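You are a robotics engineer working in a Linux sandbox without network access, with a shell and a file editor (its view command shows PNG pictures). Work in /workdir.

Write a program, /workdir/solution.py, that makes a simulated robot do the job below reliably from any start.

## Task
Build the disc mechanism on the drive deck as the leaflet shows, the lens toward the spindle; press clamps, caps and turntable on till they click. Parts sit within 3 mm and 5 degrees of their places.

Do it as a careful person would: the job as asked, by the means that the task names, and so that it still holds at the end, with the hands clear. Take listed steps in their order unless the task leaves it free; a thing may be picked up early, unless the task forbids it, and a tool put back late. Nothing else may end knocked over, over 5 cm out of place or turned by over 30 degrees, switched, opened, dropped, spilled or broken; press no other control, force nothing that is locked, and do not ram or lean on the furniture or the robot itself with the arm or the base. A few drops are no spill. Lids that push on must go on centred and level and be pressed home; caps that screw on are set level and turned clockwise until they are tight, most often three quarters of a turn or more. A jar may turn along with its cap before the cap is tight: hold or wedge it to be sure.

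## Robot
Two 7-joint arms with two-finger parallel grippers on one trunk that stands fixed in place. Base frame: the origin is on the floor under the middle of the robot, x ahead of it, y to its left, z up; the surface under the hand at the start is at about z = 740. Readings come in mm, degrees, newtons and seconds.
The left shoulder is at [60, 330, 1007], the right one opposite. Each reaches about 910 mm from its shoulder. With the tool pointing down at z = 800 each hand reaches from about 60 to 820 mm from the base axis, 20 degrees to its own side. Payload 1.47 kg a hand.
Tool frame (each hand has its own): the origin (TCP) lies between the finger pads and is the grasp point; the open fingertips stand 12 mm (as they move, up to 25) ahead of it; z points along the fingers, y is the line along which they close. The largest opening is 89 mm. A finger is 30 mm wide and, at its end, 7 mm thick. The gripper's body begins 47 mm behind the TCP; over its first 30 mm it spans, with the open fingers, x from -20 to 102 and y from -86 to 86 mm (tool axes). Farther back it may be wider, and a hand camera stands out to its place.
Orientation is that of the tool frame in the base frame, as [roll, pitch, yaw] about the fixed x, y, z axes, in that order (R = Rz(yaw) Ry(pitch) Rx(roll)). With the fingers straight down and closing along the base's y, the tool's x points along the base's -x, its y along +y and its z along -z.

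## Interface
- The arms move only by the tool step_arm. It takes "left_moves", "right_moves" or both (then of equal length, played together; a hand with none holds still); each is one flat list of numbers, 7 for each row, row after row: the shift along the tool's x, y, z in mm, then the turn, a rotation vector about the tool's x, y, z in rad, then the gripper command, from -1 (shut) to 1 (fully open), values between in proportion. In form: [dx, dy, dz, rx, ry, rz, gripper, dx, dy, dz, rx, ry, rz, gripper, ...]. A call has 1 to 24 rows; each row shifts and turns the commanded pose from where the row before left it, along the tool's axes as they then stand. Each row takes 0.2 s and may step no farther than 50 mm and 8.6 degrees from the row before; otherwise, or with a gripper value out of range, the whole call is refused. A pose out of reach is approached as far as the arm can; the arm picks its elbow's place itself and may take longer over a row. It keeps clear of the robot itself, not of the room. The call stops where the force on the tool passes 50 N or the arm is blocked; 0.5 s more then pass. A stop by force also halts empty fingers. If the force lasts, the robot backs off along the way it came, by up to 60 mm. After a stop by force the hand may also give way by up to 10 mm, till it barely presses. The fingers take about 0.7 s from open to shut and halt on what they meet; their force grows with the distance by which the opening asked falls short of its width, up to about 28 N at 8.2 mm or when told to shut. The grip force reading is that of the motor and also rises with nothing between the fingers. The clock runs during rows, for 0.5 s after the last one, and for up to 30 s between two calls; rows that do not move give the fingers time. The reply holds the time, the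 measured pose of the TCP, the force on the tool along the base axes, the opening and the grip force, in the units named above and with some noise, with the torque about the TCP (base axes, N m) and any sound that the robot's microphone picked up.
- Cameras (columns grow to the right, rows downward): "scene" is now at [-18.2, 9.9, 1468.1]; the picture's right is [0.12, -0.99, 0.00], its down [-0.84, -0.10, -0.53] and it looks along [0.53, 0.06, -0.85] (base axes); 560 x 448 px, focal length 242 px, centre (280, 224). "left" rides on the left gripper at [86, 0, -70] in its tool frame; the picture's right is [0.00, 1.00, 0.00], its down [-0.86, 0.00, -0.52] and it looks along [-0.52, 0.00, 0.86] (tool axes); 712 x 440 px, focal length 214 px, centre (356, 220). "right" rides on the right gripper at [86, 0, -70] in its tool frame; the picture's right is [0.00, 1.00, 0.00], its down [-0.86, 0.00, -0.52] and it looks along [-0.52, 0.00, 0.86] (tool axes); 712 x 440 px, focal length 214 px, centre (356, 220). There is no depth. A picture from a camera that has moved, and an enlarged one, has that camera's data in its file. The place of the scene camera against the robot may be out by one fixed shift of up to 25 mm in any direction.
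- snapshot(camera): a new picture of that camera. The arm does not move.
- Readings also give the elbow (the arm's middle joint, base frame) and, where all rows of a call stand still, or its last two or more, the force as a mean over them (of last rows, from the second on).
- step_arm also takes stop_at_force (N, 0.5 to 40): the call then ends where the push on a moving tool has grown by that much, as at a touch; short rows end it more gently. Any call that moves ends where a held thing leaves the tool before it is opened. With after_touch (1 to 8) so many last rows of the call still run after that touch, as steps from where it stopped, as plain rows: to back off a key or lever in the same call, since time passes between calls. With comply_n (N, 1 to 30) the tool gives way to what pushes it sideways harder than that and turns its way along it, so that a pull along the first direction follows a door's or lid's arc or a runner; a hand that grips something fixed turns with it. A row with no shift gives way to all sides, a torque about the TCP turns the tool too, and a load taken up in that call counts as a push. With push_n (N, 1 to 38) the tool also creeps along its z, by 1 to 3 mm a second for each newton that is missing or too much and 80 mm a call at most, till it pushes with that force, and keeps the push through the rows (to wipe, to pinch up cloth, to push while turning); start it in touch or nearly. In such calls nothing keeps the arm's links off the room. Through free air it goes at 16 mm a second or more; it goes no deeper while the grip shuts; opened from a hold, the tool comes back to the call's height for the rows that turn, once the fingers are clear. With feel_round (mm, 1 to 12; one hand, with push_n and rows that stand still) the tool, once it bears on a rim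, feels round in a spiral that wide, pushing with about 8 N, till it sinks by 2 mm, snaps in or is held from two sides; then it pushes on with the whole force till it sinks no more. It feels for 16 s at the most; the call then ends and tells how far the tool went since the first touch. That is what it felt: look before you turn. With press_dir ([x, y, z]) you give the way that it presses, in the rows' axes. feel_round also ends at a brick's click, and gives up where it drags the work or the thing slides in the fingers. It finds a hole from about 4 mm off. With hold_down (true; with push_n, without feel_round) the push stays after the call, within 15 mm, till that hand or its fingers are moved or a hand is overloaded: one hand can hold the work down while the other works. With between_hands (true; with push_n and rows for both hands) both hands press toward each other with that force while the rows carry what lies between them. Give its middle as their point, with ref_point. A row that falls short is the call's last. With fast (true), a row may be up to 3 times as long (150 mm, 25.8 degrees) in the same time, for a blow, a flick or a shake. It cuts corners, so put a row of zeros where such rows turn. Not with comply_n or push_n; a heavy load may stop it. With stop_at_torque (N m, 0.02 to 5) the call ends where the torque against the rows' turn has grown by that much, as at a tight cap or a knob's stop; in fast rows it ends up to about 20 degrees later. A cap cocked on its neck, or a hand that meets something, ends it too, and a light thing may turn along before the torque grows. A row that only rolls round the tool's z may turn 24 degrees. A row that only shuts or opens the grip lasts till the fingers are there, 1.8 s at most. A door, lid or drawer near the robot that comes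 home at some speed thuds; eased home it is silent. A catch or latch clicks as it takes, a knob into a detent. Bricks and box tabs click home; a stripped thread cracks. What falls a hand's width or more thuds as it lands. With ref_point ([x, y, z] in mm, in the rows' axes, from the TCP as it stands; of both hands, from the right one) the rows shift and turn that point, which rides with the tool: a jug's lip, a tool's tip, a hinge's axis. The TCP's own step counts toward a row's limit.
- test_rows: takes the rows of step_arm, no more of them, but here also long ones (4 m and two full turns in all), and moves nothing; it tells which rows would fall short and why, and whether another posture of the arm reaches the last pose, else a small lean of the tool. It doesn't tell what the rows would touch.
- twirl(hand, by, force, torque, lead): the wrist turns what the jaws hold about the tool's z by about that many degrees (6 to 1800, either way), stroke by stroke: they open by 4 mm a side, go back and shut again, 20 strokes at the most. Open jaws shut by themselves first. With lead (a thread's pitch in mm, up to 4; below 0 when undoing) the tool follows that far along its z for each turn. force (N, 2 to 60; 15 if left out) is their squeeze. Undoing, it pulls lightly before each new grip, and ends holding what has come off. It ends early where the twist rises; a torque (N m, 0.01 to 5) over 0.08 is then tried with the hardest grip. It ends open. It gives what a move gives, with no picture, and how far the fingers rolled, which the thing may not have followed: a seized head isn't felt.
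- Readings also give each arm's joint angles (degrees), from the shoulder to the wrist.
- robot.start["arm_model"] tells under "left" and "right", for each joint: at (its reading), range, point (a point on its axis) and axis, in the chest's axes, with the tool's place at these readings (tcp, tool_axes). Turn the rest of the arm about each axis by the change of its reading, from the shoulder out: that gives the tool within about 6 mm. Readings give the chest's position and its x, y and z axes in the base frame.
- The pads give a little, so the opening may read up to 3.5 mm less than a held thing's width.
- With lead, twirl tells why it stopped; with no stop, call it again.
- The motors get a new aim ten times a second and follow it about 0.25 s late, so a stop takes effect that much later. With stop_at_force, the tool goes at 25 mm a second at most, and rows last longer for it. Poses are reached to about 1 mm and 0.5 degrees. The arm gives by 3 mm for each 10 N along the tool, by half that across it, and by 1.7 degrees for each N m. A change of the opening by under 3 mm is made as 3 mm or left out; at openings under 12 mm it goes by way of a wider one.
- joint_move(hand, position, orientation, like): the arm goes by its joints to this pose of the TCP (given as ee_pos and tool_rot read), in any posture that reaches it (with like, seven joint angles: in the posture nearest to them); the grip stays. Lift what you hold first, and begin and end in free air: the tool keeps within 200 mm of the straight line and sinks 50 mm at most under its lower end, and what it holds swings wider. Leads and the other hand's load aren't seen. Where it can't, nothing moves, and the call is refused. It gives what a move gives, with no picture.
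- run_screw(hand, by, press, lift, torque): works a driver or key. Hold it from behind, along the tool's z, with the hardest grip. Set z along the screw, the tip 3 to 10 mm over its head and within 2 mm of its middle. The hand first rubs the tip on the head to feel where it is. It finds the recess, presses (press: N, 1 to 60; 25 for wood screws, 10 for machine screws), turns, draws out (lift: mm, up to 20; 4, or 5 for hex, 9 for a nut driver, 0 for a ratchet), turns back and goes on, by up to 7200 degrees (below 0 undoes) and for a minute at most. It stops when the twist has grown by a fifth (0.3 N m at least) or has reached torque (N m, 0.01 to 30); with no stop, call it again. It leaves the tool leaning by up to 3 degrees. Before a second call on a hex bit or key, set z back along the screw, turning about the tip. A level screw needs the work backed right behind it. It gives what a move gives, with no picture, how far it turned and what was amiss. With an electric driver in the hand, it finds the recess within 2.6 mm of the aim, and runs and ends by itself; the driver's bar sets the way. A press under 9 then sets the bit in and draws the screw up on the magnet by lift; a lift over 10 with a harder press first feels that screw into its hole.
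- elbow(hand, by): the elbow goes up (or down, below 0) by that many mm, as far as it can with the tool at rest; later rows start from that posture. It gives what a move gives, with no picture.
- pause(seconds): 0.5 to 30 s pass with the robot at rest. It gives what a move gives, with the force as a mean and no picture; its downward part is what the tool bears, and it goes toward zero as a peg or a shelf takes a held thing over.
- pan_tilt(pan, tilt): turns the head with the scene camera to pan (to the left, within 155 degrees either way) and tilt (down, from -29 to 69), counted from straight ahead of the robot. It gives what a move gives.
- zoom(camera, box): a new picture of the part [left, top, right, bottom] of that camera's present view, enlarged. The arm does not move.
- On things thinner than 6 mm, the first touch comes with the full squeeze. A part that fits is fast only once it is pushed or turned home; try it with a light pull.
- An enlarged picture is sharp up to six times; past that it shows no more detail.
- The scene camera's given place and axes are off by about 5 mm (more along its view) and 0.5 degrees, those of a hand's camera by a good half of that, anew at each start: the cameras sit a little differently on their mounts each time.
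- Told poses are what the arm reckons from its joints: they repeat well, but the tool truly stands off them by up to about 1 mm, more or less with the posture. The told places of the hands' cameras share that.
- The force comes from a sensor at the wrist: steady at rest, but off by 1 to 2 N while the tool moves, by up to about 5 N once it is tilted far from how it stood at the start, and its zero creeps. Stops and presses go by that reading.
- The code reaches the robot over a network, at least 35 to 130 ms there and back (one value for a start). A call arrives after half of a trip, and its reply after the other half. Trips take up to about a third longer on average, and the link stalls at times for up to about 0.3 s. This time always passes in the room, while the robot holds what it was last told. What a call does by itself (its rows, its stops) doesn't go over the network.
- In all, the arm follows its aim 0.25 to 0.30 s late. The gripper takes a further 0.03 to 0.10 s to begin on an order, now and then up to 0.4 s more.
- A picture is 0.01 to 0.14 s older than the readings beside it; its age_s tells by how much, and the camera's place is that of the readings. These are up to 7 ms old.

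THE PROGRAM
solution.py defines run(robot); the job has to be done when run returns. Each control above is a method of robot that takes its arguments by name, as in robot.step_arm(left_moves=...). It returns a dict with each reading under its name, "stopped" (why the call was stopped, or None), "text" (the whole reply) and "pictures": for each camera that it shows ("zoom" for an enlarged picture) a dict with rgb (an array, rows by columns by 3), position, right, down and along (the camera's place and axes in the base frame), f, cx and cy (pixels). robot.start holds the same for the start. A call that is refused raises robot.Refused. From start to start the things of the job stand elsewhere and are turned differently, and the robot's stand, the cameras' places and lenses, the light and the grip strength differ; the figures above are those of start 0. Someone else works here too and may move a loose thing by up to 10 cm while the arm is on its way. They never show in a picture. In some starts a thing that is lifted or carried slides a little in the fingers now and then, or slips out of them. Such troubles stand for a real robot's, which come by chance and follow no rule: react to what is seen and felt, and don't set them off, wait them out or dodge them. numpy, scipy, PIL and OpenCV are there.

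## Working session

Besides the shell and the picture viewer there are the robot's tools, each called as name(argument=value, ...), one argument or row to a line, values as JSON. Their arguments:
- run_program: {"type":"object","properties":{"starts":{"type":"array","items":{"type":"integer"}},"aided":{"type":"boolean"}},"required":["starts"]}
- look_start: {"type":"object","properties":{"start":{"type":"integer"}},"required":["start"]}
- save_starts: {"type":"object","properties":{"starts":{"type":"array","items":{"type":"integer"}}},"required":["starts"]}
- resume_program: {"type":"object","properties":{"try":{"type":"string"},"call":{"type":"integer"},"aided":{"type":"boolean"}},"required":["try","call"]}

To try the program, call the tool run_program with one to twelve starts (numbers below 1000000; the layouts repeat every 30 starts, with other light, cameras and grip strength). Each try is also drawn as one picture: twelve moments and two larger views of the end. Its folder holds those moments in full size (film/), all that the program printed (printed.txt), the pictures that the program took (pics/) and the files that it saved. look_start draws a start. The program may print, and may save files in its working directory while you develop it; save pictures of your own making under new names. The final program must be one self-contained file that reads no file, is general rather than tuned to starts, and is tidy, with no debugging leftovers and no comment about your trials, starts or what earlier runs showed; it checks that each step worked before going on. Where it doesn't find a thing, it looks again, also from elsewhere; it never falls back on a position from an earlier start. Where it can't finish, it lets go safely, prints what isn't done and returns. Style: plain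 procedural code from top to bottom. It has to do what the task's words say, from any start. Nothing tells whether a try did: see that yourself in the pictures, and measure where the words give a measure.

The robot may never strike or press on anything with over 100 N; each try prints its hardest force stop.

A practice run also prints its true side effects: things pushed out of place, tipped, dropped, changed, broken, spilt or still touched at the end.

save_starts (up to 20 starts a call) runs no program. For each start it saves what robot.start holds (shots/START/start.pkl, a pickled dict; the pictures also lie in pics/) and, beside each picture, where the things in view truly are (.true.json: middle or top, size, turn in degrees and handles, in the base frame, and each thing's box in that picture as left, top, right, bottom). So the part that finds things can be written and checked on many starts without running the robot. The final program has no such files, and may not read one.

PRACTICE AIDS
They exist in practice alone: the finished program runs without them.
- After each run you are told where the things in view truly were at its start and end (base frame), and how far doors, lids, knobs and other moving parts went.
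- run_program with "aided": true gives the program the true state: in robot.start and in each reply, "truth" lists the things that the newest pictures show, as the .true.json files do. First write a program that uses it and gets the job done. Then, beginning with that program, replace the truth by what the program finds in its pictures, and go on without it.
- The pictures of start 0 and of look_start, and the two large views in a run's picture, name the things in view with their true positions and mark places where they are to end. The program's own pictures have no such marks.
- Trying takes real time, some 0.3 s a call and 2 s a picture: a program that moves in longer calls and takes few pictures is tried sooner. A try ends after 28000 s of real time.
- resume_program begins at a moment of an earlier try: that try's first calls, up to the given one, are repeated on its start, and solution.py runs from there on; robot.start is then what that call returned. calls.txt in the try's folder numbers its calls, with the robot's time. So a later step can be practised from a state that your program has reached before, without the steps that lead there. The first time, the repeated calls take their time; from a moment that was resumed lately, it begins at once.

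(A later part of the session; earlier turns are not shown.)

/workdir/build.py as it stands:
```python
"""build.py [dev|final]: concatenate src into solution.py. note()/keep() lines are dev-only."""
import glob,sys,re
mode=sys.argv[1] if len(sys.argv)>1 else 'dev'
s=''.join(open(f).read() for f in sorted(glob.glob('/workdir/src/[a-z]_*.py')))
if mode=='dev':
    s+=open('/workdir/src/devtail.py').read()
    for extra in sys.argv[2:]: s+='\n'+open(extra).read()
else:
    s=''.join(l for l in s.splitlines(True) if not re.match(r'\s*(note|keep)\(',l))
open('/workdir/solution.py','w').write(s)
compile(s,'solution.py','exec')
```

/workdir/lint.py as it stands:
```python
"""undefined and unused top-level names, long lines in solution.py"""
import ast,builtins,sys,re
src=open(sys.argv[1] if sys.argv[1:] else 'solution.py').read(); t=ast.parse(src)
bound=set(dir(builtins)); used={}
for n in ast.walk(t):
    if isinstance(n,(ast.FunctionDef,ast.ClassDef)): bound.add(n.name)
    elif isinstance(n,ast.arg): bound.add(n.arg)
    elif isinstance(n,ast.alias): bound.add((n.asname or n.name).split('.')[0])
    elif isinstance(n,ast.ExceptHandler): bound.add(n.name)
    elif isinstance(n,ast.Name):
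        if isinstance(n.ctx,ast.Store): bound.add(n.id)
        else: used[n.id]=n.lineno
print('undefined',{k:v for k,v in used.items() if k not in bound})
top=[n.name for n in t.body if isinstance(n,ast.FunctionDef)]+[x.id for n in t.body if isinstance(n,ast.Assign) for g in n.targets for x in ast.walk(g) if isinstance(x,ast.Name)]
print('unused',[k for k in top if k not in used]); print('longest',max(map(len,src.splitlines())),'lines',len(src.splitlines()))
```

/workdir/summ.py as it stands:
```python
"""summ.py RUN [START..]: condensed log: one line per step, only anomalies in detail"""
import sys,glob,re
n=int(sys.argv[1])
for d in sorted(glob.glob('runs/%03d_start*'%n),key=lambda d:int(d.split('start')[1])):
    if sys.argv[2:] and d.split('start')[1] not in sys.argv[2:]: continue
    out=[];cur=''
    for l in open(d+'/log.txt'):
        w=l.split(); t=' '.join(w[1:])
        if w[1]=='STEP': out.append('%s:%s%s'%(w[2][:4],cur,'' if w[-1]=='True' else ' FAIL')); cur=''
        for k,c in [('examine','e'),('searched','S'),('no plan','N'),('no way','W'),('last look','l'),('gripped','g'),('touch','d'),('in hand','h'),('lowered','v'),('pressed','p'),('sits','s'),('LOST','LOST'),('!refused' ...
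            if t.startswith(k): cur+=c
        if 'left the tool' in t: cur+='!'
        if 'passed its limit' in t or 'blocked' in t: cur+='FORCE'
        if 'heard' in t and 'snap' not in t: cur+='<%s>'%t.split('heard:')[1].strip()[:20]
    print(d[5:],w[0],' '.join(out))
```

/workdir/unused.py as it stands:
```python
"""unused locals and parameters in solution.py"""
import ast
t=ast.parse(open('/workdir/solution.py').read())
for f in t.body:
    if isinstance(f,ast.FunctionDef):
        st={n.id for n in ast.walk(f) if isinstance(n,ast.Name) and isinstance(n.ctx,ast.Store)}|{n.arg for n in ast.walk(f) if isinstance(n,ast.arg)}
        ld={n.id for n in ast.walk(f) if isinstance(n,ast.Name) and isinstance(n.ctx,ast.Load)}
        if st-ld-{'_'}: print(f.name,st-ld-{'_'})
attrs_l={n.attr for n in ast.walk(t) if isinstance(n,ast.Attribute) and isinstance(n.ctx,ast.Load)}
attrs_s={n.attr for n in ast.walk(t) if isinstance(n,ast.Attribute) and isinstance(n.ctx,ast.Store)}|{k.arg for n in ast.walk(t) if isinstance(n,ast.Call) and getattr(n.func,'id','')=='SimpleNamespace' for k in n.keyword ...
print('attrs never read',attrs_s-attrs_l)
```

```bash
cd /workdir && grep -v candidate runs/039_start90/log.txt | cut -c1-170; cat src/e_move.py
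```

```text
264/c268/k2 examine rail 0.44 0.12 1.00 pose([471.46 -168.44 750.03] z[-0.95 0.31 -0.01] h-18.2) [-0.66 -0.01 0.12 | -0.14 -0.43 -0.30] 0
266/c268/k2 examine rail 0.44 0.12 1.00 pose([471.46 -168.44 750.03] z[-0.95 0.31 -0.01] h-18.2) [-0.66 -0.01 0.12 | -0.14 -0.43 -0.30] 1200
289/c273/k3 searched rail pose([375.17 -87.71 750.00] z[1.00 0.07 0.00] h4.1)
319/c279/k4 planned []
319/c279/k4 plan right 30.54 87 False pose([377.15 -101.40 765.33] z[0.00 0.00 -1.00] h94.1)
327/c284/k4 last look 0.59 [0.11 -0.66 0.00 | 0.01 -0.10 -0.15]
331/c288/k5 down [0.24 0.46 0.12 | 0.01 -0.10 -0.07] [-0.10 -0.40 0.30]
332/c290/k5 bearing 1.80 [-0.39 -0.28 -0.12 | 0.01 -0.10 -0.03]
342/c292/k5 gripped 75.20 26.80 [-2.20 -1.30 14.50] [1.44 1.06 0.42 | -0.00 0.00 -0.27]
346/c293/k5 set down pose([403.47 -153.48 765.21] z[-0.00 -0.00 -1.00] h30.0) [27.22 8.41 0.00 146.46 -0.00 25.14 -2.81]
357/c297/k5   !call 297 step_arm stopped in row 6 (right hand): touch 
357/c297/k5 touch [-0.27 -0.12 0.54 | 0.05 -0.09 0.10] [-0.10 -0.50 0.60]
367/c306/k6 examine rail 6.56 0.45 1.00 pose([414.32 -146.36 748.46] z[-0.50 0.86 -0.02] h-59.7) [0.53 -1.10 -1.44 | -0.93 -0.54 0.27] 0
368/c306/k6 planned []
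368/c306/k6 plan right 10.04 87 True pose([414.53 -146.50 764.95] z[0.00 -0.00 -1.00] h30.4)
371/c309/k6 last look 0.94 [0.40 -0.67 -0.00 | -0.11 -0.07 -0.16]
373/c311/k7 down [-0.33 -0.13 -0.30 | 0.04 0.14 0.21] [-0.10 -0.40 0.40]
377/c313/k7 bearing 2.90 [0.68 -0.40 -1.14 | -0.09 -0.05 0.08]
386/c315/k7 gripped 75.20 25.20 [-1.30 -2.60 13.20] [1.77 0.47 0.50 | 0.05 -0.09 0.11]
398/c322/k7 deck 0.66 [-0.07 0.11 0.18 | -0.17 0.06 -0.02]
406/c327/k8 lowered [0.60 0.46 -0.76 | -0.23 -0.09 -0.15] [-0.90 -1.10 2.90]
411/c332/k8 deck 0.67 [-0.04 0.00 0.16 | -0.14 0.00 0.01]
411/c332/k9 rail 0.93 [0.50 0.50] 0.09 -0.15
411/c332/k9 STEP rail True
# ---------------------------------------------------------------- the arms

HANDS = ('left', 'right')
SIDE = {'left': 1, 'right': -1}
DOWN = turn(Y, 180)  # fingers straight down, camera toward the robot
FULL_GAP = 89.2
LEAST_GAP = 12.5  # smaller openings are reached only by way of a wider one
GIVE = 0.3  # mm by which the arm gives for each newton along the tool
READY = np.array([0.0, -35, 0, 135, 0, 80, 80])
PARKED = np.array([0.0, -62, 0, 125, 0, 117, 0])


def other(hand):
    return HANDS[1 - HANDS.index(hand)]


def arm_chain(hand, joints):
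    """The tool's pose at these joint angles (rad), with a point on each joint's axis and the axis."""
    arm = cell.arms[hand]
    chain, points, axes = arm.chest, [], []
    for point, axis, change in zip(arm.points, arm.axes, joints - arm.joints):
        points.append(place(chain, point))
        axes.append(chain[:3, :3] @ axis)
        about = cv2.Rodrigues(axis * change)[0]
        chain = chain @ pose(point - about @ point, about)
    return chain @ arm.tool, np.array(points), np.array(axes)


def from_shoulder(hand, position):
    return position - place(cell.arms[hand].chest, cell.arms[hand].points[0])


def posture(hand, tool):
    """Joint angles (degrees) with the elbow up that reach the pose well inside their ranges, or None."""
    upright = aligning(tool[:3, 2], -Z) @ tool
    toward = np.degrees(np.arctan2(*from_shoulder(hand, place(tool, [0, 0, -250]))[1::-1]))
    roll = SIDE[hand] * (heading(upright) - toward)
    joints = np.radians([-SIDE[hand] * toward, 20, 0, 105, 0, 55, (roll + 180) % 360 - 180])
    for _ in range(30):
        reached, points, axes = arm_chain(hand, joints)
        error = np.r_[offset(tool, reached) * [1, 1, 1, 300, 300, 300], -100 * joints[2]]
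        if np.abs(error).max() < 0.01:
            joints = (np.degrees(joints) + 180) % 360 - 180
            inside = 20 < joints[3] < 178 and abs(joints[4]) < 110 and -80 < joints[5] < 150 and abs(joints[6]) < 163
            return joints if inside else None
        slope = np.r_[np.cross(axes, reached[:3, 3] - points).T, 300 * axes.T, 100 * np.eye(7)[2:3]]
        step = np.linalg.solve(slope.T @ slope + 100 * np.eye(7), slope.T @ error)
        joints = joints + step * min(1, 0.5 / np.abs(step).max())
    return None


def tool_pose(hand):
    axes = Rotation.from_euler('xyz', cell.reading[hand + '_tool_rot'], degrees=True).as_matrix()
    return raised(pose(cell.reading[hand + '_ee_pos'], axes), -cell.arms[hand].sag)


def joint_angles(hand):
    return np.array(cell.reading[hand + '_joint angles'])


def finger_gap(hand):
    return cell.reading[hand + '_finger_gap']


def tool_force(hand):
    return np.array(cell.reading[hand + '_force'])


def waypoints(start, goal, step):
    """Poses a row apart on the straight way from the start to the goal."""
    whole = offset(goal, start)
    count = int(np.ceil(max(np.linalg.norm(whole[:3]) / step, np.linalg.norm(whole[3:]) / 0.13) - 1e-3))
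    return [nudged(start, whole * (row + 1) / count) for row in range(count)]


def rows_through(hand, poses):
    arm, rows = cell.arms[hand], []
    for before, after in zip([arm.aim] + poses, poses):
        relative = inverse(before) @ after
        rows += [*relative[:3, 3], *rotation_vector(relative[:3, :3]), 2 * arm.opening / FULL_GAP - 1]
    return {hand + '_moves': [float(value) for value in rows]}


def heed(reading):
    cell.reading = reading
    cell.clicked |= 'snap' in reading['text'] or 'click' in reading['text']


def hold_still():
    heed(cell.robot.pause(seconds=0.5))


def play(hand, poses, **options):
    """Take the tool through the poses. Tells whether it ran to the end without a stop."""
    arm = cell.arms[hand]
    for first in range(0, len(poses), 24):
        piece = poses[first:first + 24]
        heed(cell.robot.step_arm(**rows_through(hand, piece), **options))
        arm.aim = piece[-1]
        behind = np.linalg.norm(offset(tool_pose(hand), arm.aim).reshape(2, 3), axis=1) * [1, 100]
        if cell.reading['stopped'] or behind.max() > 3 + 2 * GIVE * np.linalg.norm(tool_force(hand)):
            arm.aim = tool_pose(hand)
            return False
    return True


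def move(hand, goal, step=45.0, **options):
    """A short straight move."""
    return play(hand, waypoints(cell.arms[hand].aim, goal, step), **options)


def creep(hand, goal, slow):
    """A straight move, slow over so many last mm, that ends at a touch."""
    aim = cell.arms[hand].aim
    near = pose(slow * unit(aim[:3, 3] - goal[:3, 3])) @ goal
    play(hand, waypoints(aim, near, 4) + waypoints(near, goal, 1), stop_at_force=6)


def set_opening(hand, gap):
    arm = cell.arms[hand]
    if arm.opening != min(gap, FULL_GAP):
        arm.opening = float(min(gap, FULL_GAP))
        play(hand, [arm.aim] * 2)


def settle(hand, goal):
    """Take out what the tool is still short of a pose that it has nearly reached. Tells whether it is there."""
    for _ in range(4):
        error = offset(goal, tool_pose(hand))
        if np.linalg.norm(error[:3] * [1, 1, 0.5]) < 0.3 and np.linalg.norm(error[3:]) < 0.008:
            break
        move(hand, nudged(cell.arms[hand].aim, error))
        if cell.reading['stopped']:
            return False
    return np.linalg.norm(offset(goal, tool_pose(hand))[:3]) < 2


def swing(hand, joints, halvings=2):
    """Go by the joints into this posture, in halves if that is refused. Tells whether the arm got there."""
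    goal = arm_chain(hand, np.radians(joints))[0]
    position = raised(goal, cell.arms[hand].sag)[:3, 3].tolist()
    angles = Rotation.from_matrix(goal[:3, :3]).as_euler('xyz', degrees=True).tolist()
    try:
        heed(cell.robot.joint_move(hand=hand, position=position, orientation=angles, like=joints.tolist()))
    except cell.robot.Refused:
        halfway = (joint_angles(hand) + joints) / 2
        return halvings > 0 and swing(hand, halfway, halvings - 1) and swing(hand, joints, halvings - 1)
    arrived = not cell.reading['stopped'] and np.linalg.norm(tool_pose(hand)[:3, 3] - goal[:3, 3]) < 3
    cell.arms[hand].aim = goal if arrived else tool_pose(hand)
    return arrived


# ---------------------------------------------------------------- keeping clear

def surface_points(solids, spacing):
    """Points all over the faces of boxes."""
    found = []
    for s in solids:
        ticks = [np.linspace(a, b, int(np.ceil((b - a) / spacing)) + 1) for a, b in zip(s.low, s.high)]
        grid = np.stack(np.meshgrid(*ticks), -1).reshape(-1, 3)
        found.append(grid[((grid == s.low) | (grid == s.high)).any(1)])
    return np.vstack(found)


BODY_POINTS = surface_points(HAND_BODY + HAND_CAMERA, 12)


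@lru_cache
def finger_points(gap):
    """Points on the fingers, closer together toward the tips, whose corners are rounded."""
    solids = finger_solids(gap)
    points = np.vstack([surface_points(solids[0:2] + solids[4:6], 3.5), surface_points(solids[2:4] + solids[6:8], 8)])
    corner = (np.abs(points[:, 0]) == 15) & (points[:, 2] == tip_ahead(gap))
    points[corner] -= np.sign(points[corner]) * [0.9, 0, 0.9]
    return points


def distances(model, local, within=np.inf):
    """How far each point, given in the model's frame, lies outside it (below 0 inside), counted up to within."""
    near = ((model.bounds[:, 0] < local.max(0) + within) & (model.bounds[:, 1] > local.min(0) - within)).all(1)
    boxes, cones, local = model.boxes[near[:len(model.boxes)]], model.cones[near[len(model.boxes):]], local[:, None, :]
    beyond = np.maximum(boxes[:, 0] - local, local - boxes[:, 1])
    radial = np.linalg.norm(local[..., :2] - cones[:, :2], axis=2) - np.maximum(cones[:, 2], cones[:, 4])
    axial = np.maximum(cones[:, 3] - local[..., 2], local[..., 2] - cones[:, 5])
    beyond = np.concatenate([beyond, np.stack([radial, axial, np.full_like(axial, -1e3)], 2)], 1)
    return (np.linalg.norm(np.maximum(beyond, 0), axis=2) + np.minimum(beyond.max(2), 0)).min(1, initial=within)


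def things(but=None):
    """The (model, pose) of everything known to stand on the table, the mat aside."""
    fixed = [(DECK_BODY, cell.deck), (STANDS, cell.mat), (LEAFLET_BLOCK, cell.leaflet), (SURROUNDINGS, cell.mat)]
    parts = [(SHAPES[part.kind], part.frame) for part in cell.parts if part is not but and part.frame is not None]
    return [(model, frame) for model, frame in fixed if frame is not None] + parts


def room_for(points, obstacles, enough=20.0):
    """The least distance from the points to the obstacles, counted up to enough."""
    least, low, high = enough, points.min(0), points.max(0)
    for model, frame in obstacles:
        middle = place(frame, model.middle)
        if np.maximum(low - middle, middle - high).max() < model.radius + least:
            local = place(inverse(frame), points)
            near = local[((local > model.low - least - 1) & (local < model.high + least + 1)).all(1)]
            if len(near):
                least = min(least, distances(model, near, max(least, 0)).min())
    return least


def over_ground(points):
    """The least height of the points over the table, the mat and the deck's top."""
    grounds = [(model, frame) for model, frame in ((MAT_BLOCK, cell.mat), (DECK_TOP, cell.deck)) if frame is not None]
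    return min(points[:, 2].min() - TABLE_Z, room_for(points, grounds, 100))


def link_points(hand, joints):
    """Points along the middle of the arm, from the shoulder to the hand."""
    tool, points, axes = arm_chain(hand, np.radians(joints))
    forearm = points[4] + axes[4] * ((points[3] - points[4]) @ axes[4])
    corners = [points[1], points[3], forearm, points[5], place(tool, -220 * Z), place(tool, -60 * Z)]
    return np.vstack([np.linspace(a, b, 6) for a, b in zip(corners, corners[1:])])


def between_arms(hand, links, other_joints):
    return np.linalg.norm(links[:, None] - link_points(other(hand), other_joints), axis=2).min() - 150


def arm_room(hand, joints):
    """How much room the arm's links have in this posture, the other arm counted."""
    links = link_points(hand, joints)
    return min(over_ground(links) - 50, room_for(links[:-2], things(), 100) - 50,
               between_arms(hand, links, joint_angles(other(hand))))


def within_reach(hand, tool, but=None):
    """Whether the arm reaches the pose with its links and the hand's body clear of everything."""
    body, obstacles = place(tool, BODY_POINTS), things(but)
    if over_ground(body) < 8 or room_for(body, obstacles, 8) < 6:
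        return False
    joints = posture(hand, tool)
    if joints is None:
        return False
    links = link_points(hand, joints)
    low = links[14:-5][links[14:-5, 2] < 1130]
    clear_of_trunk = (np.linalg.norm(low[:, :2] - links[0, :2], axis=1) > 150).all()
    return (clear_of_trunk and over_ground(links[:-5]) > 75 and room_for(links[:-5], obstacles, 75) > 70
            and between_arms(hand, links, PARKED) > 40)


def raised(frame, height):
    return shift(z=height) @ frame


def swing_clear(hand, joints):
    """Swing into the posture high over the table, by way of another one where the arm has no room."""
    def clear(start, end, margin):
        needed = min(margin, arm_room(hand, start))
        for between in np.linspace(start, end, 16)[1:]:
            body = place(arm_chain(hand, np.radians(between))[0], BODY_POINTS[::5])
            if arm_room(hand, between) < needed or body[:, 2].min() < 900 or room_for(body, things(), 40) < 30:
                return False
        return True

    now = joint_angles(hand)
    if clear(now, joints, 25):
        return swing(hand, joints)
    chance = np.random.default_rng(0)
    for margin in np.linspace(20, -10, 2000):
        detour = now + chance.random() * (joints - now) + chance.normal(size=7) * [20, 20, 20, 12, 12, 10, 0]
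        if clear(now, detour, margin) and clear(detour, joints, margin):
            return swing(hand, detour) and swing(hand, joints)
    return False


def travel(hand, goal):
    """Go up clear of everything, across, and down to the goal. Tells whether the tool got there."""
    arm = cell.arms[hand]
    park(other(hand))
    if arm.parked and not swing_clear(hand, READY):
        return False
    arm.parked = False
    points = np.vstack([BODY_POINTS, finger_points(round(finger_gap(hand)))[::5]])
    if arm.holds:
        points = np.vstack([points, place(arm.grip, SHAPES[arm.holds.kind].points[::3])])
    obstacles = things(arm.holds)

    def clear(joints):
        swept = place(arm_chain(hand, np.radians(joints))[0], points)
        return over_ground(swept) > 25 and room_for(swept, obstacles, 12) > 11 and arm_room(hand, joints) > 15

    for floor in MAT_Z + np.array([32, 55, 76, 110, 150, 200]):
        start, end = [raised(frame, max(0, floor - place(frame, points)[:, 2].min())) for frame in (arm.aim, goal)]
        first, last = posture(hand, start), posture(hand, end)
        if first is not None and last is not None and all(map(clear, np.linspace(first, last, 20))):
            return move(hand, start) and swing(hand, last) and move(hand, goal, 25, stop_at_force=15)
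    if np.abs(joint_angles(hand) - READY).max() < 5:
        return False
    toward = arm_chain(hand, np.radians(READY))[0][:3, 3] - arm.aim[:3, 3]
    return (move(hand, raised(arm.aim, max(0, 900 - arm.aim[2, 3]))) and move(hand, pose(0.3 * toward) @ arm.aim)
            and swing_clear(hand, READY) and travel(hand, goal))


def park(hand):
    """Fold the arm back over its shoulder."""
    arm = cell.arms[hand]
    if not arm.parked:
        move(hand, raised(arm.aim, max(0, 900 - arm.aim[2, 3])))
        arm.parked = swing_clear(hand, np.r_[PARKED[:6], joint_angles(hand)[6]])
```

```bash
cd /workdir && python3 build.py final && python3 lint.py; python3 unused.py; python3 build.py dev && rm -rf v/src_040 && cp -r src v/src_040; rm -rf runs/038_start90/keep runs/038_start90/pics; df -h /workdir | tail -1
```

```text
undefined {}
unused ['run']
longest 120 lines 2050
attrs never read {None}
/dev/vda        252G   11G   71G  13% /
```

run_program(
  starts=[96,97,98,99,101,103,104,105,107,108,109,120],
)

```text
start 96: the program ran to its end; ended at 947 s after 764 calls; force stops 0; side effects: none; picture: runs/040_start96/film.png
truly, at the start (base frame, mm): drive deck middle [476.0, 24.0, 777.0], turned -3.0 degrees; silver spindle motor middle [340.0, -153.0, 760.0], turned 37.0 degrees; gold gear motor middle [291.0, -262.0, 759.0], turned 48.0 degrees; gold gear motor middle [320.0, -12.0, 759.0], turned 79.0 degrees; large cream gear middle [465.0, 426.0, 755.0], turned 179.0 degrees; white gear middle [300.0, 359.0, 755.0], turned -36.0 degrees; orange gear middle [493.0, 245.0, 755.0], turned -138.0 degrees; small blue gear middle [315.0, 434.0, 755.0], turned -134.0 degrees; steel guide rail middle [473.0, -194.0, 750.0], turned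 92.0 degrees; steel guide rail middle [535.0, -280.0, 750.0], turned 34.0 degrees; laser pickup middle [421.0, -301.0, 757.0], turned 173.0 degrees; red gear cap middle [338.0, 478.0, 746.0], turned 84.0 degrees; red gear cap middle [333.0, 247.0, 754.0], turned 12.0 degrees; green rail clamp middle [271.0, -133.0, 752.0], turned -175.0 degrees; green rail clamp middle [407.0, -233.0, 752.0], turned -174.0 degrees; black turntable middle [274.0, -30.0, 755.0], turned 72.0 degrees
truly, at the end (base frame, mm): drive deck middle [477.0, 24.0, 777.0], turned -3.0 degrees; silver spindle motor middle [478.0, 13.0, 780.0], turned 95.0 degrees; gold gear motor middle [386.0, -16.0, 779.0], turned 89.0 degrees; gold gear motor middle [566.0, 56.0, 779.0], turned 105.0 degrees; large cream gear middle [405.0, 34.0, 791.0], turned 130.0 degrees; white gear middle [541.0, 58.0, 791.0], turned -69.0 degrees; orange gear middle [406.0, -10.0, 791.0], turned -110.0 degrees; small blue gear middle [440.0, 57.0, 791.0], turned -125.0 degrees; steel guide rail middle [539.0, -10.0, 780.0], turned 177.0 degrees; steel guide rail middle [541.0, 30.0, 780.0], turned 177.0 degrees; laser pickup middle [540.0, 10.0, 783.0], turned -4.0 degrees; red gear cap middle [541.0, 58.0, 805.0], turned 22.0 degrees; red gear cap middle [405.0, 35.0, 805.0], turned -9.0 degrees; green rail clamp middle [506.0, 12.0, 789.0], turned -3.0 degrees; green rail clamp middle [574.0, 8.0, 789.0], turned 177.0 degrees; black turntable middle [478.0, 13.0, 791.0], turned 113.0 degrees
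The mechanism is built.

start 97: the program ran to its end; ended at 920 s after 738 calls; force stops 0; side effects: none; picture: runs/040_start97/film.png
truly, at the start (base frame, mm): drive deck middle [526.0, 37.0, 777.0], turned 96.0 degrees; silver spindle motor middle [390.0, -243.0, 760.0], turned 45.0 degrees; gold gear motor middle [508.0, -320.0, 759.0], turned -170.0 degrees; gold gear motor middle [471.0, -169.0, 759.0], turned -163.0 degrees; large cream gear middle [392.0, 436.0, 753.0], turned -31.0 degrees; white gear middle [503.0, 268.0, 755.0], turned 90.0 degrees; orange gear middle [396.0, 300.0, 755.0], turned -51.0 degrees; small blue gear middle [321.0, 110.0, 752.0], turned -21.0 degrees; steel guide rail middle [381.0, -81.0, 750.0], turned 121.0 degrees; steel guide rail middle [644.0, -285.0, 750.0], turned 96.0 degrees; laser pickup middle [422.0, -340.0, 756.0], turned -71.0 degrees; red gear cap middle [560.0, 368.0, 754.0], turned -123.0 degrees; red gear cap middle [447.0, 273.0, 754.0], turned -180.0 degrees; green rail clamp middle [561.0, -242.0, 752.0], turned -39.0 degrees; green rail clamp middle [364.0, -137.0, 752.0], turned -28.0 degrees; black turntable middle [322.0, 351.0, 755.0], turned 167.0 degrees
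truly, at the end (base frame, mm): drive deck middle [526.0, 37.0, 777.0], turned 96.0 degrees; silver spindle motor middle [535.0, 40.0, 780.0], turned 126.0 degrees; gold gear motor middle [480.0, 119.0, 779.0], turned -104.0 degrees; gold gear motor middle [580.0, -46.0, 779.0], turned -173.0 degrees; large cream gear middle [527.0, -36.0, 791.0], turned -115.0 degrees; white gear middle [482.0, 95.0, 791.0], turned 37.0 degrees; orange gear middle [571.0, -27.0, 791.0], turned -121.0 degrees; small blue gear middle [499.0, -4.0, 791.0], turned 62.0 degrees; steel guide rail middle [509.0, 99.0, 780.0], turned 96.0 degrees; steel guide rail middle [549.0, 104.0, 780.0], turned 96.0 degrees; laser pickup middle [529.0, 101.0, 783.0], turned 96.0 degrees; red gear cap middle [527.0, -36.0, 805.0], turned -158.0 degrees; red gear cap middle [482.0, 94.0, 805.0], turned 170.0 degrees; green rail clamp middle [526.0, 135.0, 789.0], turned -84.0 degrees; green rail clamp middle [533.0, 68.0, 789.0], turned -84.0 degrees; black turntable middle [535.0, 40.0, 791.0], turned 98.0 degrees
The mechanism is built.

start 98: the program ran to its end; ended at 1199 s after 901 calls; force stops 0; side effects: none; picture: runs/040_start98/film.png
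truly, at the start (base frame, mm): drive deck middle [436.0, 138.0, 777.0], turned 85.0 degrees; silver spindle motor middle [289.0, -298.0, 760.0], turned 7.0 degrees; gold gear motor middle [256.0, 59.0, 755.0], turned 48.0 degrees; gold gear motor middle [264.0, -253.0, 759.0], turned 164.0 degrees; large cream gear middle [365.0, 392.0, 755.0], turned 83.0 degrees; white gear middle [466.0, 410.0, 755.0], turned 59.0 degrees; orange gear middle [337.0, 336.0, 755.0], turned 84.0 degrees; small blue gear middle [504.0, 333.0, 755.0], turned 69.0 degrees; steel guide rail middle [330.0, -150.0, 750.0], turned 9.0 degrees; steel guide rail middle [520.0, -312.0, 750.0], turned -68.0 degrees; laser pickup middle [422.0, -286.0, 757.0], turned -38.0 degrees; red gear cap middle [247.0, 235.0, 746.0], turned -52.0 degrees; red gear cap middle [539.0, 413.0, 754.0], turned -142.0 degrees; green rail clamp middle [265.0, -104.0, 752.0], turned -5.0 degrees; green rail clamp middle [332.0, -18.0, 752.0], turned 95.0 degrees; black turntable middle [295.0, 444.0, 755.0], turned -55.0 degrees
truly, at the end (base frame, mm): drive deck middle [437.0, 137.0, 777.0], turned 85.0 degrees; silver spindle motor middle [447.0, 138.0, 780.0], turned -12.0 degrees; gold gear motor middle [406.0, 227.0, 779.0], turned -126.0 degrees; gold gear motor middle [474.0, 46.0, 779.0], turned 172.0 degrees; large cream gear middle [424.0, 67.0, 791.0], turned 33.0 degrees; white gear middle [404.0, 202.0, 791.0], turned 39.0 degrees; orange gear middle [469.0, 66.0, 791.0], turned 4.0 degrees; small blue gear middle [403.0, 102.0, 791.0], turned 18.0 degrees; steel guide rail middle [472.0, 199.0, 780.0], turned 86.0 degrees; steel guide rail middle [432.0, 202.0, 780.0], turned -95.0 degrees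; laser pickup middle [452.0, 201.0, 783.0], turned 86.0 degrees; red gear cap middle [404.0, 202.0, 805.0], turned -19.0 degrees; red gear cap middle [424.0, 66.0, 805.0], turned 167.0 degrees; green rail clamp middle [449.0, 167.0, 789.0], turned 85.0 degrees; green rail clamp middle [455.0, 234.0, 789.0], turned 85.0 degrees; black turntable middle [447.0, 138.0, 791.0], turned -166.0 degrees
The mechanism is built.

start 99: the program ran to its end; ended at 912 s after 737 calls; force stops 0; side effects: none; picture: runs/040_start99/film.png
truly, at the start (base frame, mm): drive deck middle [512.0, 1.0, 777.0], turned 1.0 degrees; silver spindle motor middle [430.0, -283.0, 760.0], turned 28.0 degrees; gold gear motor middle [408.0, -372.0, 759.0], turned 81.0 degrees; gold gear motor middle [287.0, -333.0, 759.0], turned -18.0 degrees; large cream gear middle [552.0, 149.0, 755.0], turned -99.0 degrees; white gear middle [399.0, 278.0, 755.0], turned -93.0 degrees; orange gear middle [553.0, 371.0, 747.0], turned 95.0 degrees; small blue gear middle [464.0, 192.0, 755.0], turned 77.0 degrees; steel guide rail middle [312.0, -112.0, 750.0], turned -35.0 degrees; steel guide rail middle [533.0, -287.0, 750.0], turned -96.0 degrees; laser pickup middle [471.0, -407.0, 757.0], turned -59.0 degrees; red gear cap middle [599.0, 306.0, 754.0], turned -114.0 degrees; red gear cap middle [434.0, 331.0, 754.0], turned 74.0 degrees; green rail clamp middle [472.0, -248.0, 752.0], turned 67.0 degrees; green rail clamp middle [336.0, -187.0, 752.0], turned 107.0 degrees; black turntable middle [598.0, 258.0, 755.0], turned -15.0 degrees
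truly, at the end (base frame, mm): drive deck middle [512.0, 1.0, 777.0], turned 1.0 degrees; silver spindle motor middle [514.0, -9.0, 780.0], turned 28.0 degrees; gold gear motor middle [598.0, 41.0, 779.0], turned 88.0 degrees; gold gear motor middle [425.0, -46.0, 779.0], turned 43.0 degrees; large cream gear middle [440.0, 6.0, 791.0], turned -98.0 degrees; white gear middle [573.0, 40.0, 791.0], turned -91.0 degrees; orange gear middle [444.0, -39.0, 791.0], turned 112.0 degrees; small blue gear middle [473.0, 31.0, 791.0], turned 123.0 degrees; steel guide rail middle [576.0, 12.0, 780.0], turned 1.0 degrees; steel guide rail middle [577.0, -28.0, 780.0], turned 1.0 degrees; laser pickup middle [577.0, -8.0, 783.0], turned 1.0 degrees; red gear cap middle [440.0, 6.0, 805.0], turned -158.0 degrees; red gear cap middle [573.0, 40.0, 805.0], turned 44.0 degrees; green rail clamp middle [610.0, -7.0, 789.0], turned 1.0 degrees; green rail clamp middle [542.0, -9.0, 789.0], turned 1.0 degrees; black turntable middle [514.0, -9.0, 791.0], turned -14.0 degrees
The mechanism is built.

start 101: the program ran to its end; ended at 1021 s after 795 calls; force stops 0; side effects: none; picture: runs/040_start101/film.png
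truly, at the start (base frame, mm): drive deck middle [623.0, -13.0, 777.0], turned -26.0 degrees; silver spindle motor middle [589.0, -278.0, 760.0], turned -51.0 degrees; gold gear motor middle [465.0, -164.0, 759.0], turned -121.0 degrees; gold gear motor middle [446.0, -422.0, 759.0], turned 36.0 degrees; large cream gear middle [488.0, 333.0, 752.0], turned 175.0 degrees; white gear middle [675.0, 279.0, 755.0], turned 73.0 degrees; orange gear middle [500.0, 206.0, 755.0], turned -48.0 degrees; small blue gear middle [543.0, 276.0, 755.0], turned 135.0 degrees; steel guide rail middle [494.0, -183.0, 750.0], turned 88.0 degrees; steel guide rail middle [665.0, -331.0, 750.0], turned -123.0 degrees; laser pickup middle [445.0, -292.0, 757.0], turned -141.0 degrees; red gear cap middle [598.0, 228.0, 754.0], turned -78.0 degrees; red gear cap middle [588.0, 377.0, 746.0], turned -42.0 degrees; green rail clamp middle [636.0, -169.0, 752.0], turned -162.0 degrees; green rail clamp middle [576.0, -417.0, 752.0], turned -73.0 degrees; black turntable middle [442.0, 205.0, 752.0], turned 36.0 degrees
truly, at the end (base frame, mm): drive deck middle [624.0, -13.0, 777.0], turned -26.0 degrees; silver spindle motor middle [621.0, -23.0, 780.0], turned -136.0 degrees; gold gear motor middle [525.0, -16.0, 779.0], turned -102.0 degrees; gold gear motor middle [719.0, -16.0, 779.0], turned 13.0 degrees; large cream gear middle [561.0, 24.0, 791.0], turned 133.0 degrees; white gear middle [696.0, -6.0, 791.0], turned 76.0 degrees; orange gear middle [546.0, -18.0, 791.0], turned -43.0 degrees; small blue gear middle [602.0, 31.0, 791.0], turned 149.0 degrees; steel guide rail middle [668.0, -68.0, 780.0], turned 154.0 degrees; steel guide rail middle [686.0, -32.0, 780.0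], turned -26.0 degrees; laser pickup middle [677.0, -50.0, 783.0], turned -26.0 degrees; red gear cap middle [562.0, 24.0, 806.0], turned -89.0 degrees; red gear cap middle [696.0, -6.0, 805.0], turned -68.0 degrees; green rail clamp middle [646.0, -35.0, 789.0], turned 154.0 degrees; green rail clamp middle [708.0, -65.0, 789.0], turned 154.0 degrees; black turntable middle [621.0, -23.0, 791.0], turned -72.0 degrees
The mechanism is built.

start 103: the program ran to its end; ended at 1001 s after 815 calls; force stops 0; side effects: none; picture: runs/040_start103/film.png
truly, at the start (base frame, mm): drive deck middle [545.0, -86.0, 777.0], turned 157.0 degrees; silver spindle motor middle [420.0, -282.0, 760.0], turned 169.0 degrees; gold gear motor middle [450.0, -337.0, 759.0], turned -50.0 degrees; gold gear motor middle [427.0, -237.0, 759.0], turned 103.0 degrees; large cream gear middle [596.0, 42.0, 755.0], turned 142.0 degrees; white gear middle [599.0, 179.0, 755.0], turned 69.0 degrees; orange gear middle [392.0, 192.0, 752.0], turned -163.0 degrees; small blue gear middle [477.0, 272.0, 755.0], turned -164.0 degrees; steel guide rail middle [547.0, -356.0, 750.0], turned 105.0 degrees; laser pickup middle [366.0, -211.0, 757.0], turned -126.0 degrees; red gear cap middle [447.0, 337.0, 746.0], turned 48.0 degrees; red gear cap middle [554.0, 132.0, 754.0], turned -112.0 degrees; green rail clamp middle [262.0, -404.0, 752.0], turned 136.0 degrees; green rail clamp middle [303.0, -157.0, 749.0], turned 165.0 degrees; black turntable middle [674.0, 167.0, 755.0], turned 125.0 degrees; mechanism leaflet middle [731.0, -319.0, 873.0], turned -105.0 degrees
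truly, at the end (base frame, mm): drive deck middle [546.0, -86.0, 777.0], turned 157.0 degrees; silver spindle motor middle [547.0, -76.0, 780.0], turned 132.0 degrees; gold gear motor middle [451.0, -87.0, 779.0], turned -28.0 degrees; gold gear motor middle [645.0, -79.0, 779.0], turned 66.0 degrees; large cream gear middle [609.0, -121.0, 791.0], turned 134.0 degrees; white gear middle [474.0, -97.0, 791.0], turned 44.0 degrees; orange gear middle [623.0, -78.0, 791.0], turned 97.0 degrees; small blue gear middle [569.0, -130.0, 791.0], turned -143.0 degrees; steel guide rail middle [483.0, -70.0, 780.0], turned 157.0 degrees; steel guide rail middle [499.0, -34.0, 780.0], turned 157.0 degrees; laser pickup middle [492.0, -52.0, 783.0], turned 157.0 degrees; red gear cap middle [474.0, -97.0, 805.0], turned -5.0 degrees; red gear cap middle [609.0, -121.0, 805.0], turned -135.0 degrees; green rail clamp middle [522.0, -65.0, 789.0], turned -23.0 degrees; green rail clamp middle [459.0, -39.0, 789.0], turned -23.0 degrees; black turntable middle [547.0, -76.0, 791.0], turned 100.0 degrees
The mechanism is built.

start 104: the program ran to its end; ended at 1014 s after 804 calls; force stops 0; side effects: none; picture: runs/040_start104/film.png
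truly, at the start (base frame, mm): drive deck middle [493.0, 68.0, 777.0], turned 168.0 degrees; silver spindle motor middle [543.0, -211.0, 760.0], turned -131.0 degrees; gold gear motor middle [609.0, -441.0, 755.0], turned 160.0 degrees; gold gear motor middle [442.0, -215.0, 759.0], turned -163.0 degrees; large cream gear middle [538.0, 350.0, 752.0], turned 42.0 degrees; white gear middle [391.0, 301.0, 755.0], turned -113.0 degrees; orange gear middle [648.0, 249.0, 755.0], turned 139.0 degrees; small blue gear middle [373.0, 205.0, 753.0], turned -155.0 degrees; steel guide rail middle [581.0, -328.0, 750.0], turned 100.0 degrees; steel guide rail middle [636.0, -235.0, 750.0], turned -115.0 degrees; laser pickup middle [507.0, -401.0, 757.0], turned 112.0 degrees; red gear cap middle [415.0, 251.0, 754.0], turned 89.0 degrees; red gear cap middle [605.0, 216.0, 754.0], turned 180.0 degrees; green rail clamp middle [546.0, -267.0, 752.0], turned 19.0 degrees; green rail clamp middle [419.0, -336.0, 752.0], turned 139.0 degrees; black turntable middle [429.0, 198.0, 755.0], turned 24.0 degrees
truly, at the end (base frame, mm): drive deck middle [494.0, 68.0, 777.0], turned 168.0 degrees; silver spindle motor middle [494.0, 78.0, 780.0], turned -158.0 degrees; gold gear motor middle [401.0, 50.0, 779.0], turned -34.0 degrees; gold gear motor middle [590.0, 92.0, 779.0], turned -115.0 degrees; large cream gear middle [563.0, 45.0, 791.0], turned -1.0 degrees; white gear middle [425.0, 44.0, 791.0], turned -140.0 degrees; orange gear middle [569.0, 90.0, 791.0], turned 158.0 degrees; small blue gear middle [524.0, 29.0, 791.0], turned 145.0 degrees; steel guide rail middle [438.0, 110.0, 780.0], turned 168.0 degrees; steel guide rail middle [429.0, 71.0, 780.0],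 turned -12.0 degrees; laser pickup middle [433.0, 90.0, 783.0], turned 168.0 degrees; red gear cap middle [425.0, 44.0, 805.0], turned 62.0 degrees; red gear cap middle [563.0, 45.0, 805.0], turned 167.0 degrees; green rail clamp middle [400.0, 98.0, 789.0], turned 168.0 degrees; green rail clamp middle [467.0, 84.0, 789.0], turned 168.0 degrees; black turntable middle [494.0, 78.0, 791.0], turned 8.0 degrees
The mechanism is built.

start 105: the program ran to its end; ended at 929 s after 760 calls; force stops 0; side effects: none; picture: runs/040_start105/film.png
truly, at the start (base frame, mm): drive deck middle [583.0, -28.0, 777.0], turned 16.0 degrees; silver spindle motor middle [316.0, 67.0, 756.0], turned -1.0 degrees; gold gear motor middle [627.0, -348.0, 755.0], turned 14.0 degrees; gold gear motor middle [564.0, -243.0, 759.0], turned 47.0 degrees; large cream gear middle [418.0, -87.0, 755.0], turned 63.0 degrees; white gear middle [292.0, 299.0, 755.0], turned 14.0 degrees; orange gear middle [384.0, 441.0, 747.0], turned -82.0 degrees; small blue gear middle [496.0, 231.0, 755.0], turned 5.0 degrees; steel guide rail middle [620.0, -178.0, 750.0], turned 165.0 degrees; steel guide rail middle [722.0, -245.0, 750.0], turned -104.0 degrees; laser pickup middle [636.0, -279.0, 757.0], turned -168.0 degrees; red gear cap middle [471.0, 351.0, 754.0], turned -170.0 degrees; red gear cap middle [490.0, 399.0, 754.0], turned -63.0 degrees; green rail clamp middle [490.0, -220.0, 752.0], turned 69.0 degrees; green rail clamp middle [431.0, -266.0, 752.0], turned -108.0 degrees; black turntable middle [316.0, 184.0, 755.0], turned -160.0 degrees
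truly, at the end (base frame, mm): drive deck middle [583.0, -28.0, 777.0], turned 16.0 degrees; gold gear motor middle [657.0, 32.0, 779.0], turned 106.0 degrees; gold gear motor middle [511.0, -95.0, 779.0], turned 63.0 degrees; large cream gear middle [512.0, -41.0, 791.0], turned 64.0 degrees; white gear middle [632.0, 25.0, 791.0], turned -34.0 degrees; orange gear middle [527.0, -83.0, 791.0], turned -66.0 degrees; small blue gear middle [538.0, -9.0, 791.0], turned 6.0 degrees; steel guide rail middle [653.0, -39.0, 780.0], turned -164.0 degrees; steel guide rail middle [642.0, -1.0, 780.0], turned 16.0 degrees; laser pickup middle [647.0, -21.0, 783.0], turned 16.0 degrees; red gear cap middle [512.0, -41.0, 805.0], turned 147.0 degrees; red gear cap middle [632.0, 26.0, 805.0], turned -107.0 degrees; green rail clamp middle [680.0, -11.0, 789.0], turned 16.0 degrees; green rail clamp middle [615.0, -29.0, 789.0], turned -164.0 degrees; black turntable middle [587.0, -36.0, 791.0], turned -130.0 degrees
The mechanism is built.

start 107: the program ran to its end; ended at 907 s after 758 calls; force stops 0; side effects: none; picture: runs/040_start107/film.png
truly, at the start (base frame, mm): drive deck middle [584.0, -41.0, 777.0], turned -168.0 degrees; silver spindle motor middle [489.0, -228.0, 760.0], turned 34.0 degrees; gold gear motor middle [463.0, -324.0, 759.0], turned 61.0 degrees; gold gear motor middle [584.0, -291.0, 759.0], turned -164.0 degrees; large cream gear middle [578.0, 160.0, 755.0], turned -171.0 degrees; white gear middle [436.0, 312.0, 755.0], turned -115.0 degrees; orange gear middle [433.0, 238.0, 755.0], turned 61.0 degrees; small blue gear middle [587.0, 395.0, 747.0], turned -3.0 degrees; steel guide rail middle [638.0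, -210.0, 756.0], turned -72.0 degrees; steel guide rail middle [696.0, -307.0, 750.0], turned -153.0 degrees; laser pickup middle [558.0, -216.0, 757.0], turned -172.0 degrees; red gear cap middle [588.0, 259.0, 754.0], turned 107.0 degrees; red gear cap middle [552.0, 266.0, 754.0], turned -158.0 degrees; green rail clamp middle [466.0, -420.0, 752.0], turned 138.0 degrees; green rail clamp middle [436.0, -171.0, 752.0], turned 170.0 degrees; black turntable middle [657.0, 286.0, 755.0], turned -45.0 degrees
truly, at the end (base frame, mm): drive deck middle [585.0, -42.0, 777.0], turned -168.0 degrees; silver spindle motor middle [580.0, -32.0, 780.0], turned 31.0 degrees; gold gear motor middle [508.0, -97.0, 779.0], turned 43.0 degrees; gold gear motor middle [661.0, 21.0, 779.0], turned -137.0 degrees; large cream gear middle [656.0, -33.0, 791.0], turned 171.0 degrees; white gear middle [532.0, -92.0, 791.0], turned -118.0 degrees; orange gear middle [644.0, 10.0, 791.0], turned 102.0 degrees; small blue gear middle [628.0, -64.0, 791.0], turned 40.0 degrees; steel guide rail middle [516.0, -25.0, 780.0], turned -168.0 degrees; steel guide rail middle [524.0, -65.0, 780.0], turned 12.0 degrees; laser pickup middle [520.0, -45.0, 783.0], turned -168.0 degrees; red gear cap middle [656.0, -33.0, 805.0], turned 89.0 degrees; red gear cap middle [532.0, -92.0, 805.0], turned 154.0 degrees; green rail clamp middle [487.0, -52.0, 789.0], turned -168.0 degrees; green rail clamp middle [553.0, -38.0, 789.0], turned 12.0 degrees; black turntable middle [580.0, -32.0, 791.0], turned -48.0 degrees
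The mechanism is built.

start 108: the program ran to its end; ended at 1061 s after 794 calls; force stops 0; side effects: none; picture: runs/040_start108/film.png
truly, at the start (base frame, mm): drive deck middle [569.0, -58.0, 777.0], turned 79.0 degrees; silver spindle motor middle [462.0, -352.0, 760.0], turned -153.0 degrees; gold gear motor middle [468.0, -439.0, 752.0], turned 167.0 degrees; gold gear motor middle [409.0, -329.0, 759.0], turned 26.0 degrees; large cream gear middle [677.0, 122.0, 755.0], turned -99.0 degrees; white gear middle [568.0, 129.0, 755.0], turned 85.0 degrees; orange gear middle [496.0, 238.0, 755.0], turned -73.0 degrees; small blue gear middle [542.0, 378.0, 747.0], turned -25.0 degrees; steel guide rail middle [596.0, -372.0, 750.0], turned -68.0 degrees; steel guide rail middle [714.0, -235.0, 750.0], turned -126.0 degrees; laser pickup middle [520.0, -436.0, 756.0], turned 12.0 degrees; red gear cap middle [787.0, 211.0, 754.0], turned -119.0 degrees; red gear cap middle [524.0, 330.0, 754.0], turned 78.0 degrees; green rail clamp middle [652.0, -186.0, 752.0], turned 179.0 degrees; green rail clamp middle [549.0, -348.0, 752.0], turned 170.0 degrees; black turntable middle [632.0, 190.0, 755.0], turned -114.0 degrees
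truly, at the end (base frame, mm): drive deck middle [570.0, -58.0, 777.0], turned 79.0 degrees; silver spindle motor middle [580.0, -58.0, 780.0], turned -12.0 degrees; gold gear motor middle [550.0, 34.0, 779.0], turned -94.0 degrees; gold gear motor middle [598.0, -153.0, 779.0], turned 105.0 degrees; large cream gear middle [550.0, -128.0, 791.0], turned -124.0 degrees; white gear middle [545.0, 10.0, 791.0], turned 15.0 degrees; orange gear middle [594.0, -133.0, 791.0], turned -145.0 degrees; small blue gear middle [532.0, -89.0, 791.0], turned -80.0 degrees; steel guide rail middle [612.0, -1.0, 780.0], turned 79.0 degrees; steel guide rail middle [573.0, 7.0, 780.0], turned -101.0 degrees; laser pickup middle [592.0, 3.0, 783.0], turned 79.0 degrees; red gear cap middle [550.0, -127.0, 805.0], turned -147.0 degrees; red gear cap middle [545.0, 10.0, 805.0], turned 51.0 degrees; green rail clamp middle [586.0, -31.0, 789.0], turned -101.0 degrees; green rail clamp middle [600.0, 36.0, 789.0], turned -101.0 degrees; black turntable middle [580.0, -58.0, 791.0], turned 174.0 degrees
The mechanism is built.

start 109: the program ran to its end; ended at 1046 s after 816 calls; force stops 0; side effects: none; picture: runs/040_start109/film.png
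truly, at the start (base frame, mm): drive deck middle [463.0, -85.0, 777.0], turned 83.0 degrees; silver spindle motor middle [483.0, -336.0, 760.0], turned 153.0 degrees; gold gear motor middle [359.0, -418.0, 759.0], turned 178.0 degrees; gold gear motor middle [463.0, -246.0, 759.0], turned 36.0 degrees; large cream gear middle [367.0, 144.0, 755.0], turned -151.0 degrees; white gear middle [583.0, 251.0, 755.0], turned 61.0 degrees; orange gear middle [423.0, 341.0, 747.0], turned -116.0 degrees; small blue gear middle [575.0, 87.0, 755.0], turned -164.0 degrees; steel guide rail middle [511.0, -441.0, 750.0], turned 131.0 degrees; steel guide rail middle [609.0, -362.0, 750.0], turned -11.0 degrees; laser pickup middle [385.0, -477.0, 757.0], turned -43.0 degrees; red gear cap middle [369.0, 239.0, 754.0], turned -121.0 degrees; red gear cap middle [567.0, 317.0, 746.0], turned -36.0 degrees; green rail clamp middle [399.0, -302.0, 752.0], turned -140.0 degrees; green rail clamp middle [351.0, -365.0, 752.0], turned -4.0 degrees; black turntable middle [435.0, 74.0, 755.0], turned 87.0 degrees
truly, at the end (base frame, mm): drive deck middle [464.0, -86.0, 777.0], turned 83.0 degrees; silver spindle motor middle [474.0, -85.0, 780.0], turned -127.0 degrees; gold gear motor middle [438.0, 5.0, 779.0], turned -85.0 degrees; gold gear motor middle [497.0, -178.0, 779.0], turned 30.0 degrees; large cream gear middle [448.0, -156.0, 791.0], turned 172.0 degrees; white gear middle [434.0, -19.0, 791.0], turned -6.0 degrees; orange gear middle [493.0, -158.0, 791.0], turned 163.0 degrees; small blue gear middle [428.0, -119.0, 791.0], turned 174.0 degrees; steel guide rail middle [462.0, -21.0, 780.0], turned 83.0 degrees; steel guide rail middle [502.0, -26.0, 780.0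], turned -97.0 degrees; laser pickup middle [481.0, -24.0, 783.0], turned 83.0 degrees; red gear cap middle [448.0, -156.0, 805.0], turned -158.0 degrees; red gear cap middle [434.0, -19.0, 805.0], turned -71.0 degrees; green rail clamp middle [486.0, 10.0, 789.0], turned 83.0 degrees; green rail clamp middle [478.0, -57.0, 789.0], turned -98.0 degrees; black turntable middle [474.0, -85.0, 791.0], turned 34.0 degrees
The mechanism is built.

start 120: the program ran to its end; ended at 957 s after 743 calls; force stops 0; side effects: none; picture: runs/040_start120/film.png
truly, at the start (base frame, mm): drive deck middle [452.0, -7.0, 777.0], turned -176.0 degrees; silver spindle motor middle [332.0, -168.0, 760.0], turned 139.0 degrees; gold gear motor middle [425.0, -299.0, 759.0], turned -1.0 degrees; gold gear motor middle [495.0, -317.0, 759.0], turned -176.0 degrees; large cream gear middle [499.0, 245.0, 755.0], turned -89.0 degrees; white gear middle [354.0, 262.0, 755.0], turned -66.0 degrees; orange gear middle [502.0, 432.0, 755.0], turned 30.0 degrees; small blue gear middle [508.0, 321.0, 755.0], turned -22.0 degrees; steel guide rail middle [461.0, -164.0, 750.0], turned 29.0 degrees; steel guide rail middle [595.0, -158.0, 750.0], turned -55.0 degrees; laser pickup middle [320.0, -266.0, 757.0], turned -180.0 degrees; red gear cap middle [420.0, 493.0, 746.0], turned 26.0 degrees; red gear cap middle [436.0, 237.0, 754.0], turned 11.0 degrees; green rail clamp middle [514.0, -233.0, 752.0], turned 129.0 degrees; green rail clamp middle [491.0, -281.0, 752.0], turned 117.0 degrees; black turntable middle [290.0, 327.0, 752.0], turned 64.0 degrees
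truly, at the end (base frame, mm): drive deck middle [453.0, -7.0, 777.0], turned -176.0 degrees; silver spindle motor middle [450.0, 3.0, 780.0], turned 113.0 degrees; gold gear motor middle [537.0, 44.0, 779.0], turned 33.0 degrees; gold gear motor middle [368.0, -51.0, 779.0], turned -156.0 degrees; large cream gear middle [525.0, -9.0, 791.0], turned -114.0 degrees; white gear middle [393.0, -50.0, 791.0], turned -63.0 degrees; orange gear middle [518.0, 35.0, 791.0], turned 35.0 degrees; small blue gear middle [493.0, -35.0, 791.0], turned 12.0 degrees; steel guide rail middle [390.0, -22.0, 780.0], turned 4.0 degrees; steel guide rail middle [387.0, 18.0, 780.0], turned -176.0 degrees; laser pickup middle [388.0, -1.0, 783.0], turned -176.0 degrees; red gear cap middle [394.0, -50.0, 805.0], turned -60.0 degrees; red gear cap middle [525.0, -9.0, 805.0], turned -17.0 degrees; green rail clamp middle [354.0, -4.0, 789.0], turned 4.0 degrees; green rail clamp middle [422.0, 1.0, 789.0], turned 4.0 degrees; black turntable middle [450.0, 3.0, 791.0], turned -39.0 degrees
The mechanism is built.
```

```bash
cd /workdir; python3 summ.py 40 | sed 's/\b[a-z]*:elghvs\b/./g; s/\b[a-z]*:elghvp*\b/./g; s/R//g; s/clam:elgdelghvp/./g; s/rail:elgv\b/./g' | cut -c1-220; ls v/*.png | head -40; ls runs | head -8; ls runs/00[1-3]*/pics | head -40
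```

```text
040_start96 1439/c762/k107 gear:elgeeelghvs . . . . . . . . . . . . . .
040_start97 1400/c736/k104 . . . rail:eelgv . . . . . . . . . . .
040_start98 1775/c899/k125 . . . . rail:eleeSelgv . . . . . whit:eeSelghvs . . cap:elgdelgdelghvpp .
040_start99 1431/c735/k108 . gear:eleeSelghvs . . . . . . . . . . . . .
040_start101 1514/c794/k115 . gear:elg!elghvs . rail:eelgv rail:eeleeSelgv . . . . . whit:elghdelghvs . . . .
040_start103 1522/c813/k108 .!s . . rail:eelgv . clam:elgdelgdelghvp clam:elgdelgdelghvp . . . . . . cap:eelghvp turn:eelghvpp
040_start104 1504/c802/k106 . . . . . . clam:elgdelgdelghvp . . . . . . . .
040_start105 1341/c760/k110 gear:FOCEFOCEelghvs . spin:Selghvs . . . . . . . . . . . .
040_start107 1374/c756/k104 . . . . . . . . . . . . . . .
040_start108 1549/c792/k115 . gear:elgdelghv!s spin:eeSelghvs . rail:elgelgv . clam:eelgdelghvp . . . . . . . .
040_start109 1637/c814/k115 . . . rail:eleeSelgv . clam:elgdeelgdelghvp clam:elgdelghv . . . . . . . .
040_start120 1434/c741/k107 . . . . rail:eeleeelgv . clam:elgdelghv . . . . . . . .
v/a.png
v/b.png
v/lay.png
002_start1
003_start0
004_start0
005_start0
006_start0
007_start0
008_start0
008_start2
runs/002_start1/pics:
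000_right.png
000_scene.png

runs/003_start0/pics:
001_zoom.png
002_zoom.png
003_zoom.png
005_zoom.png
```

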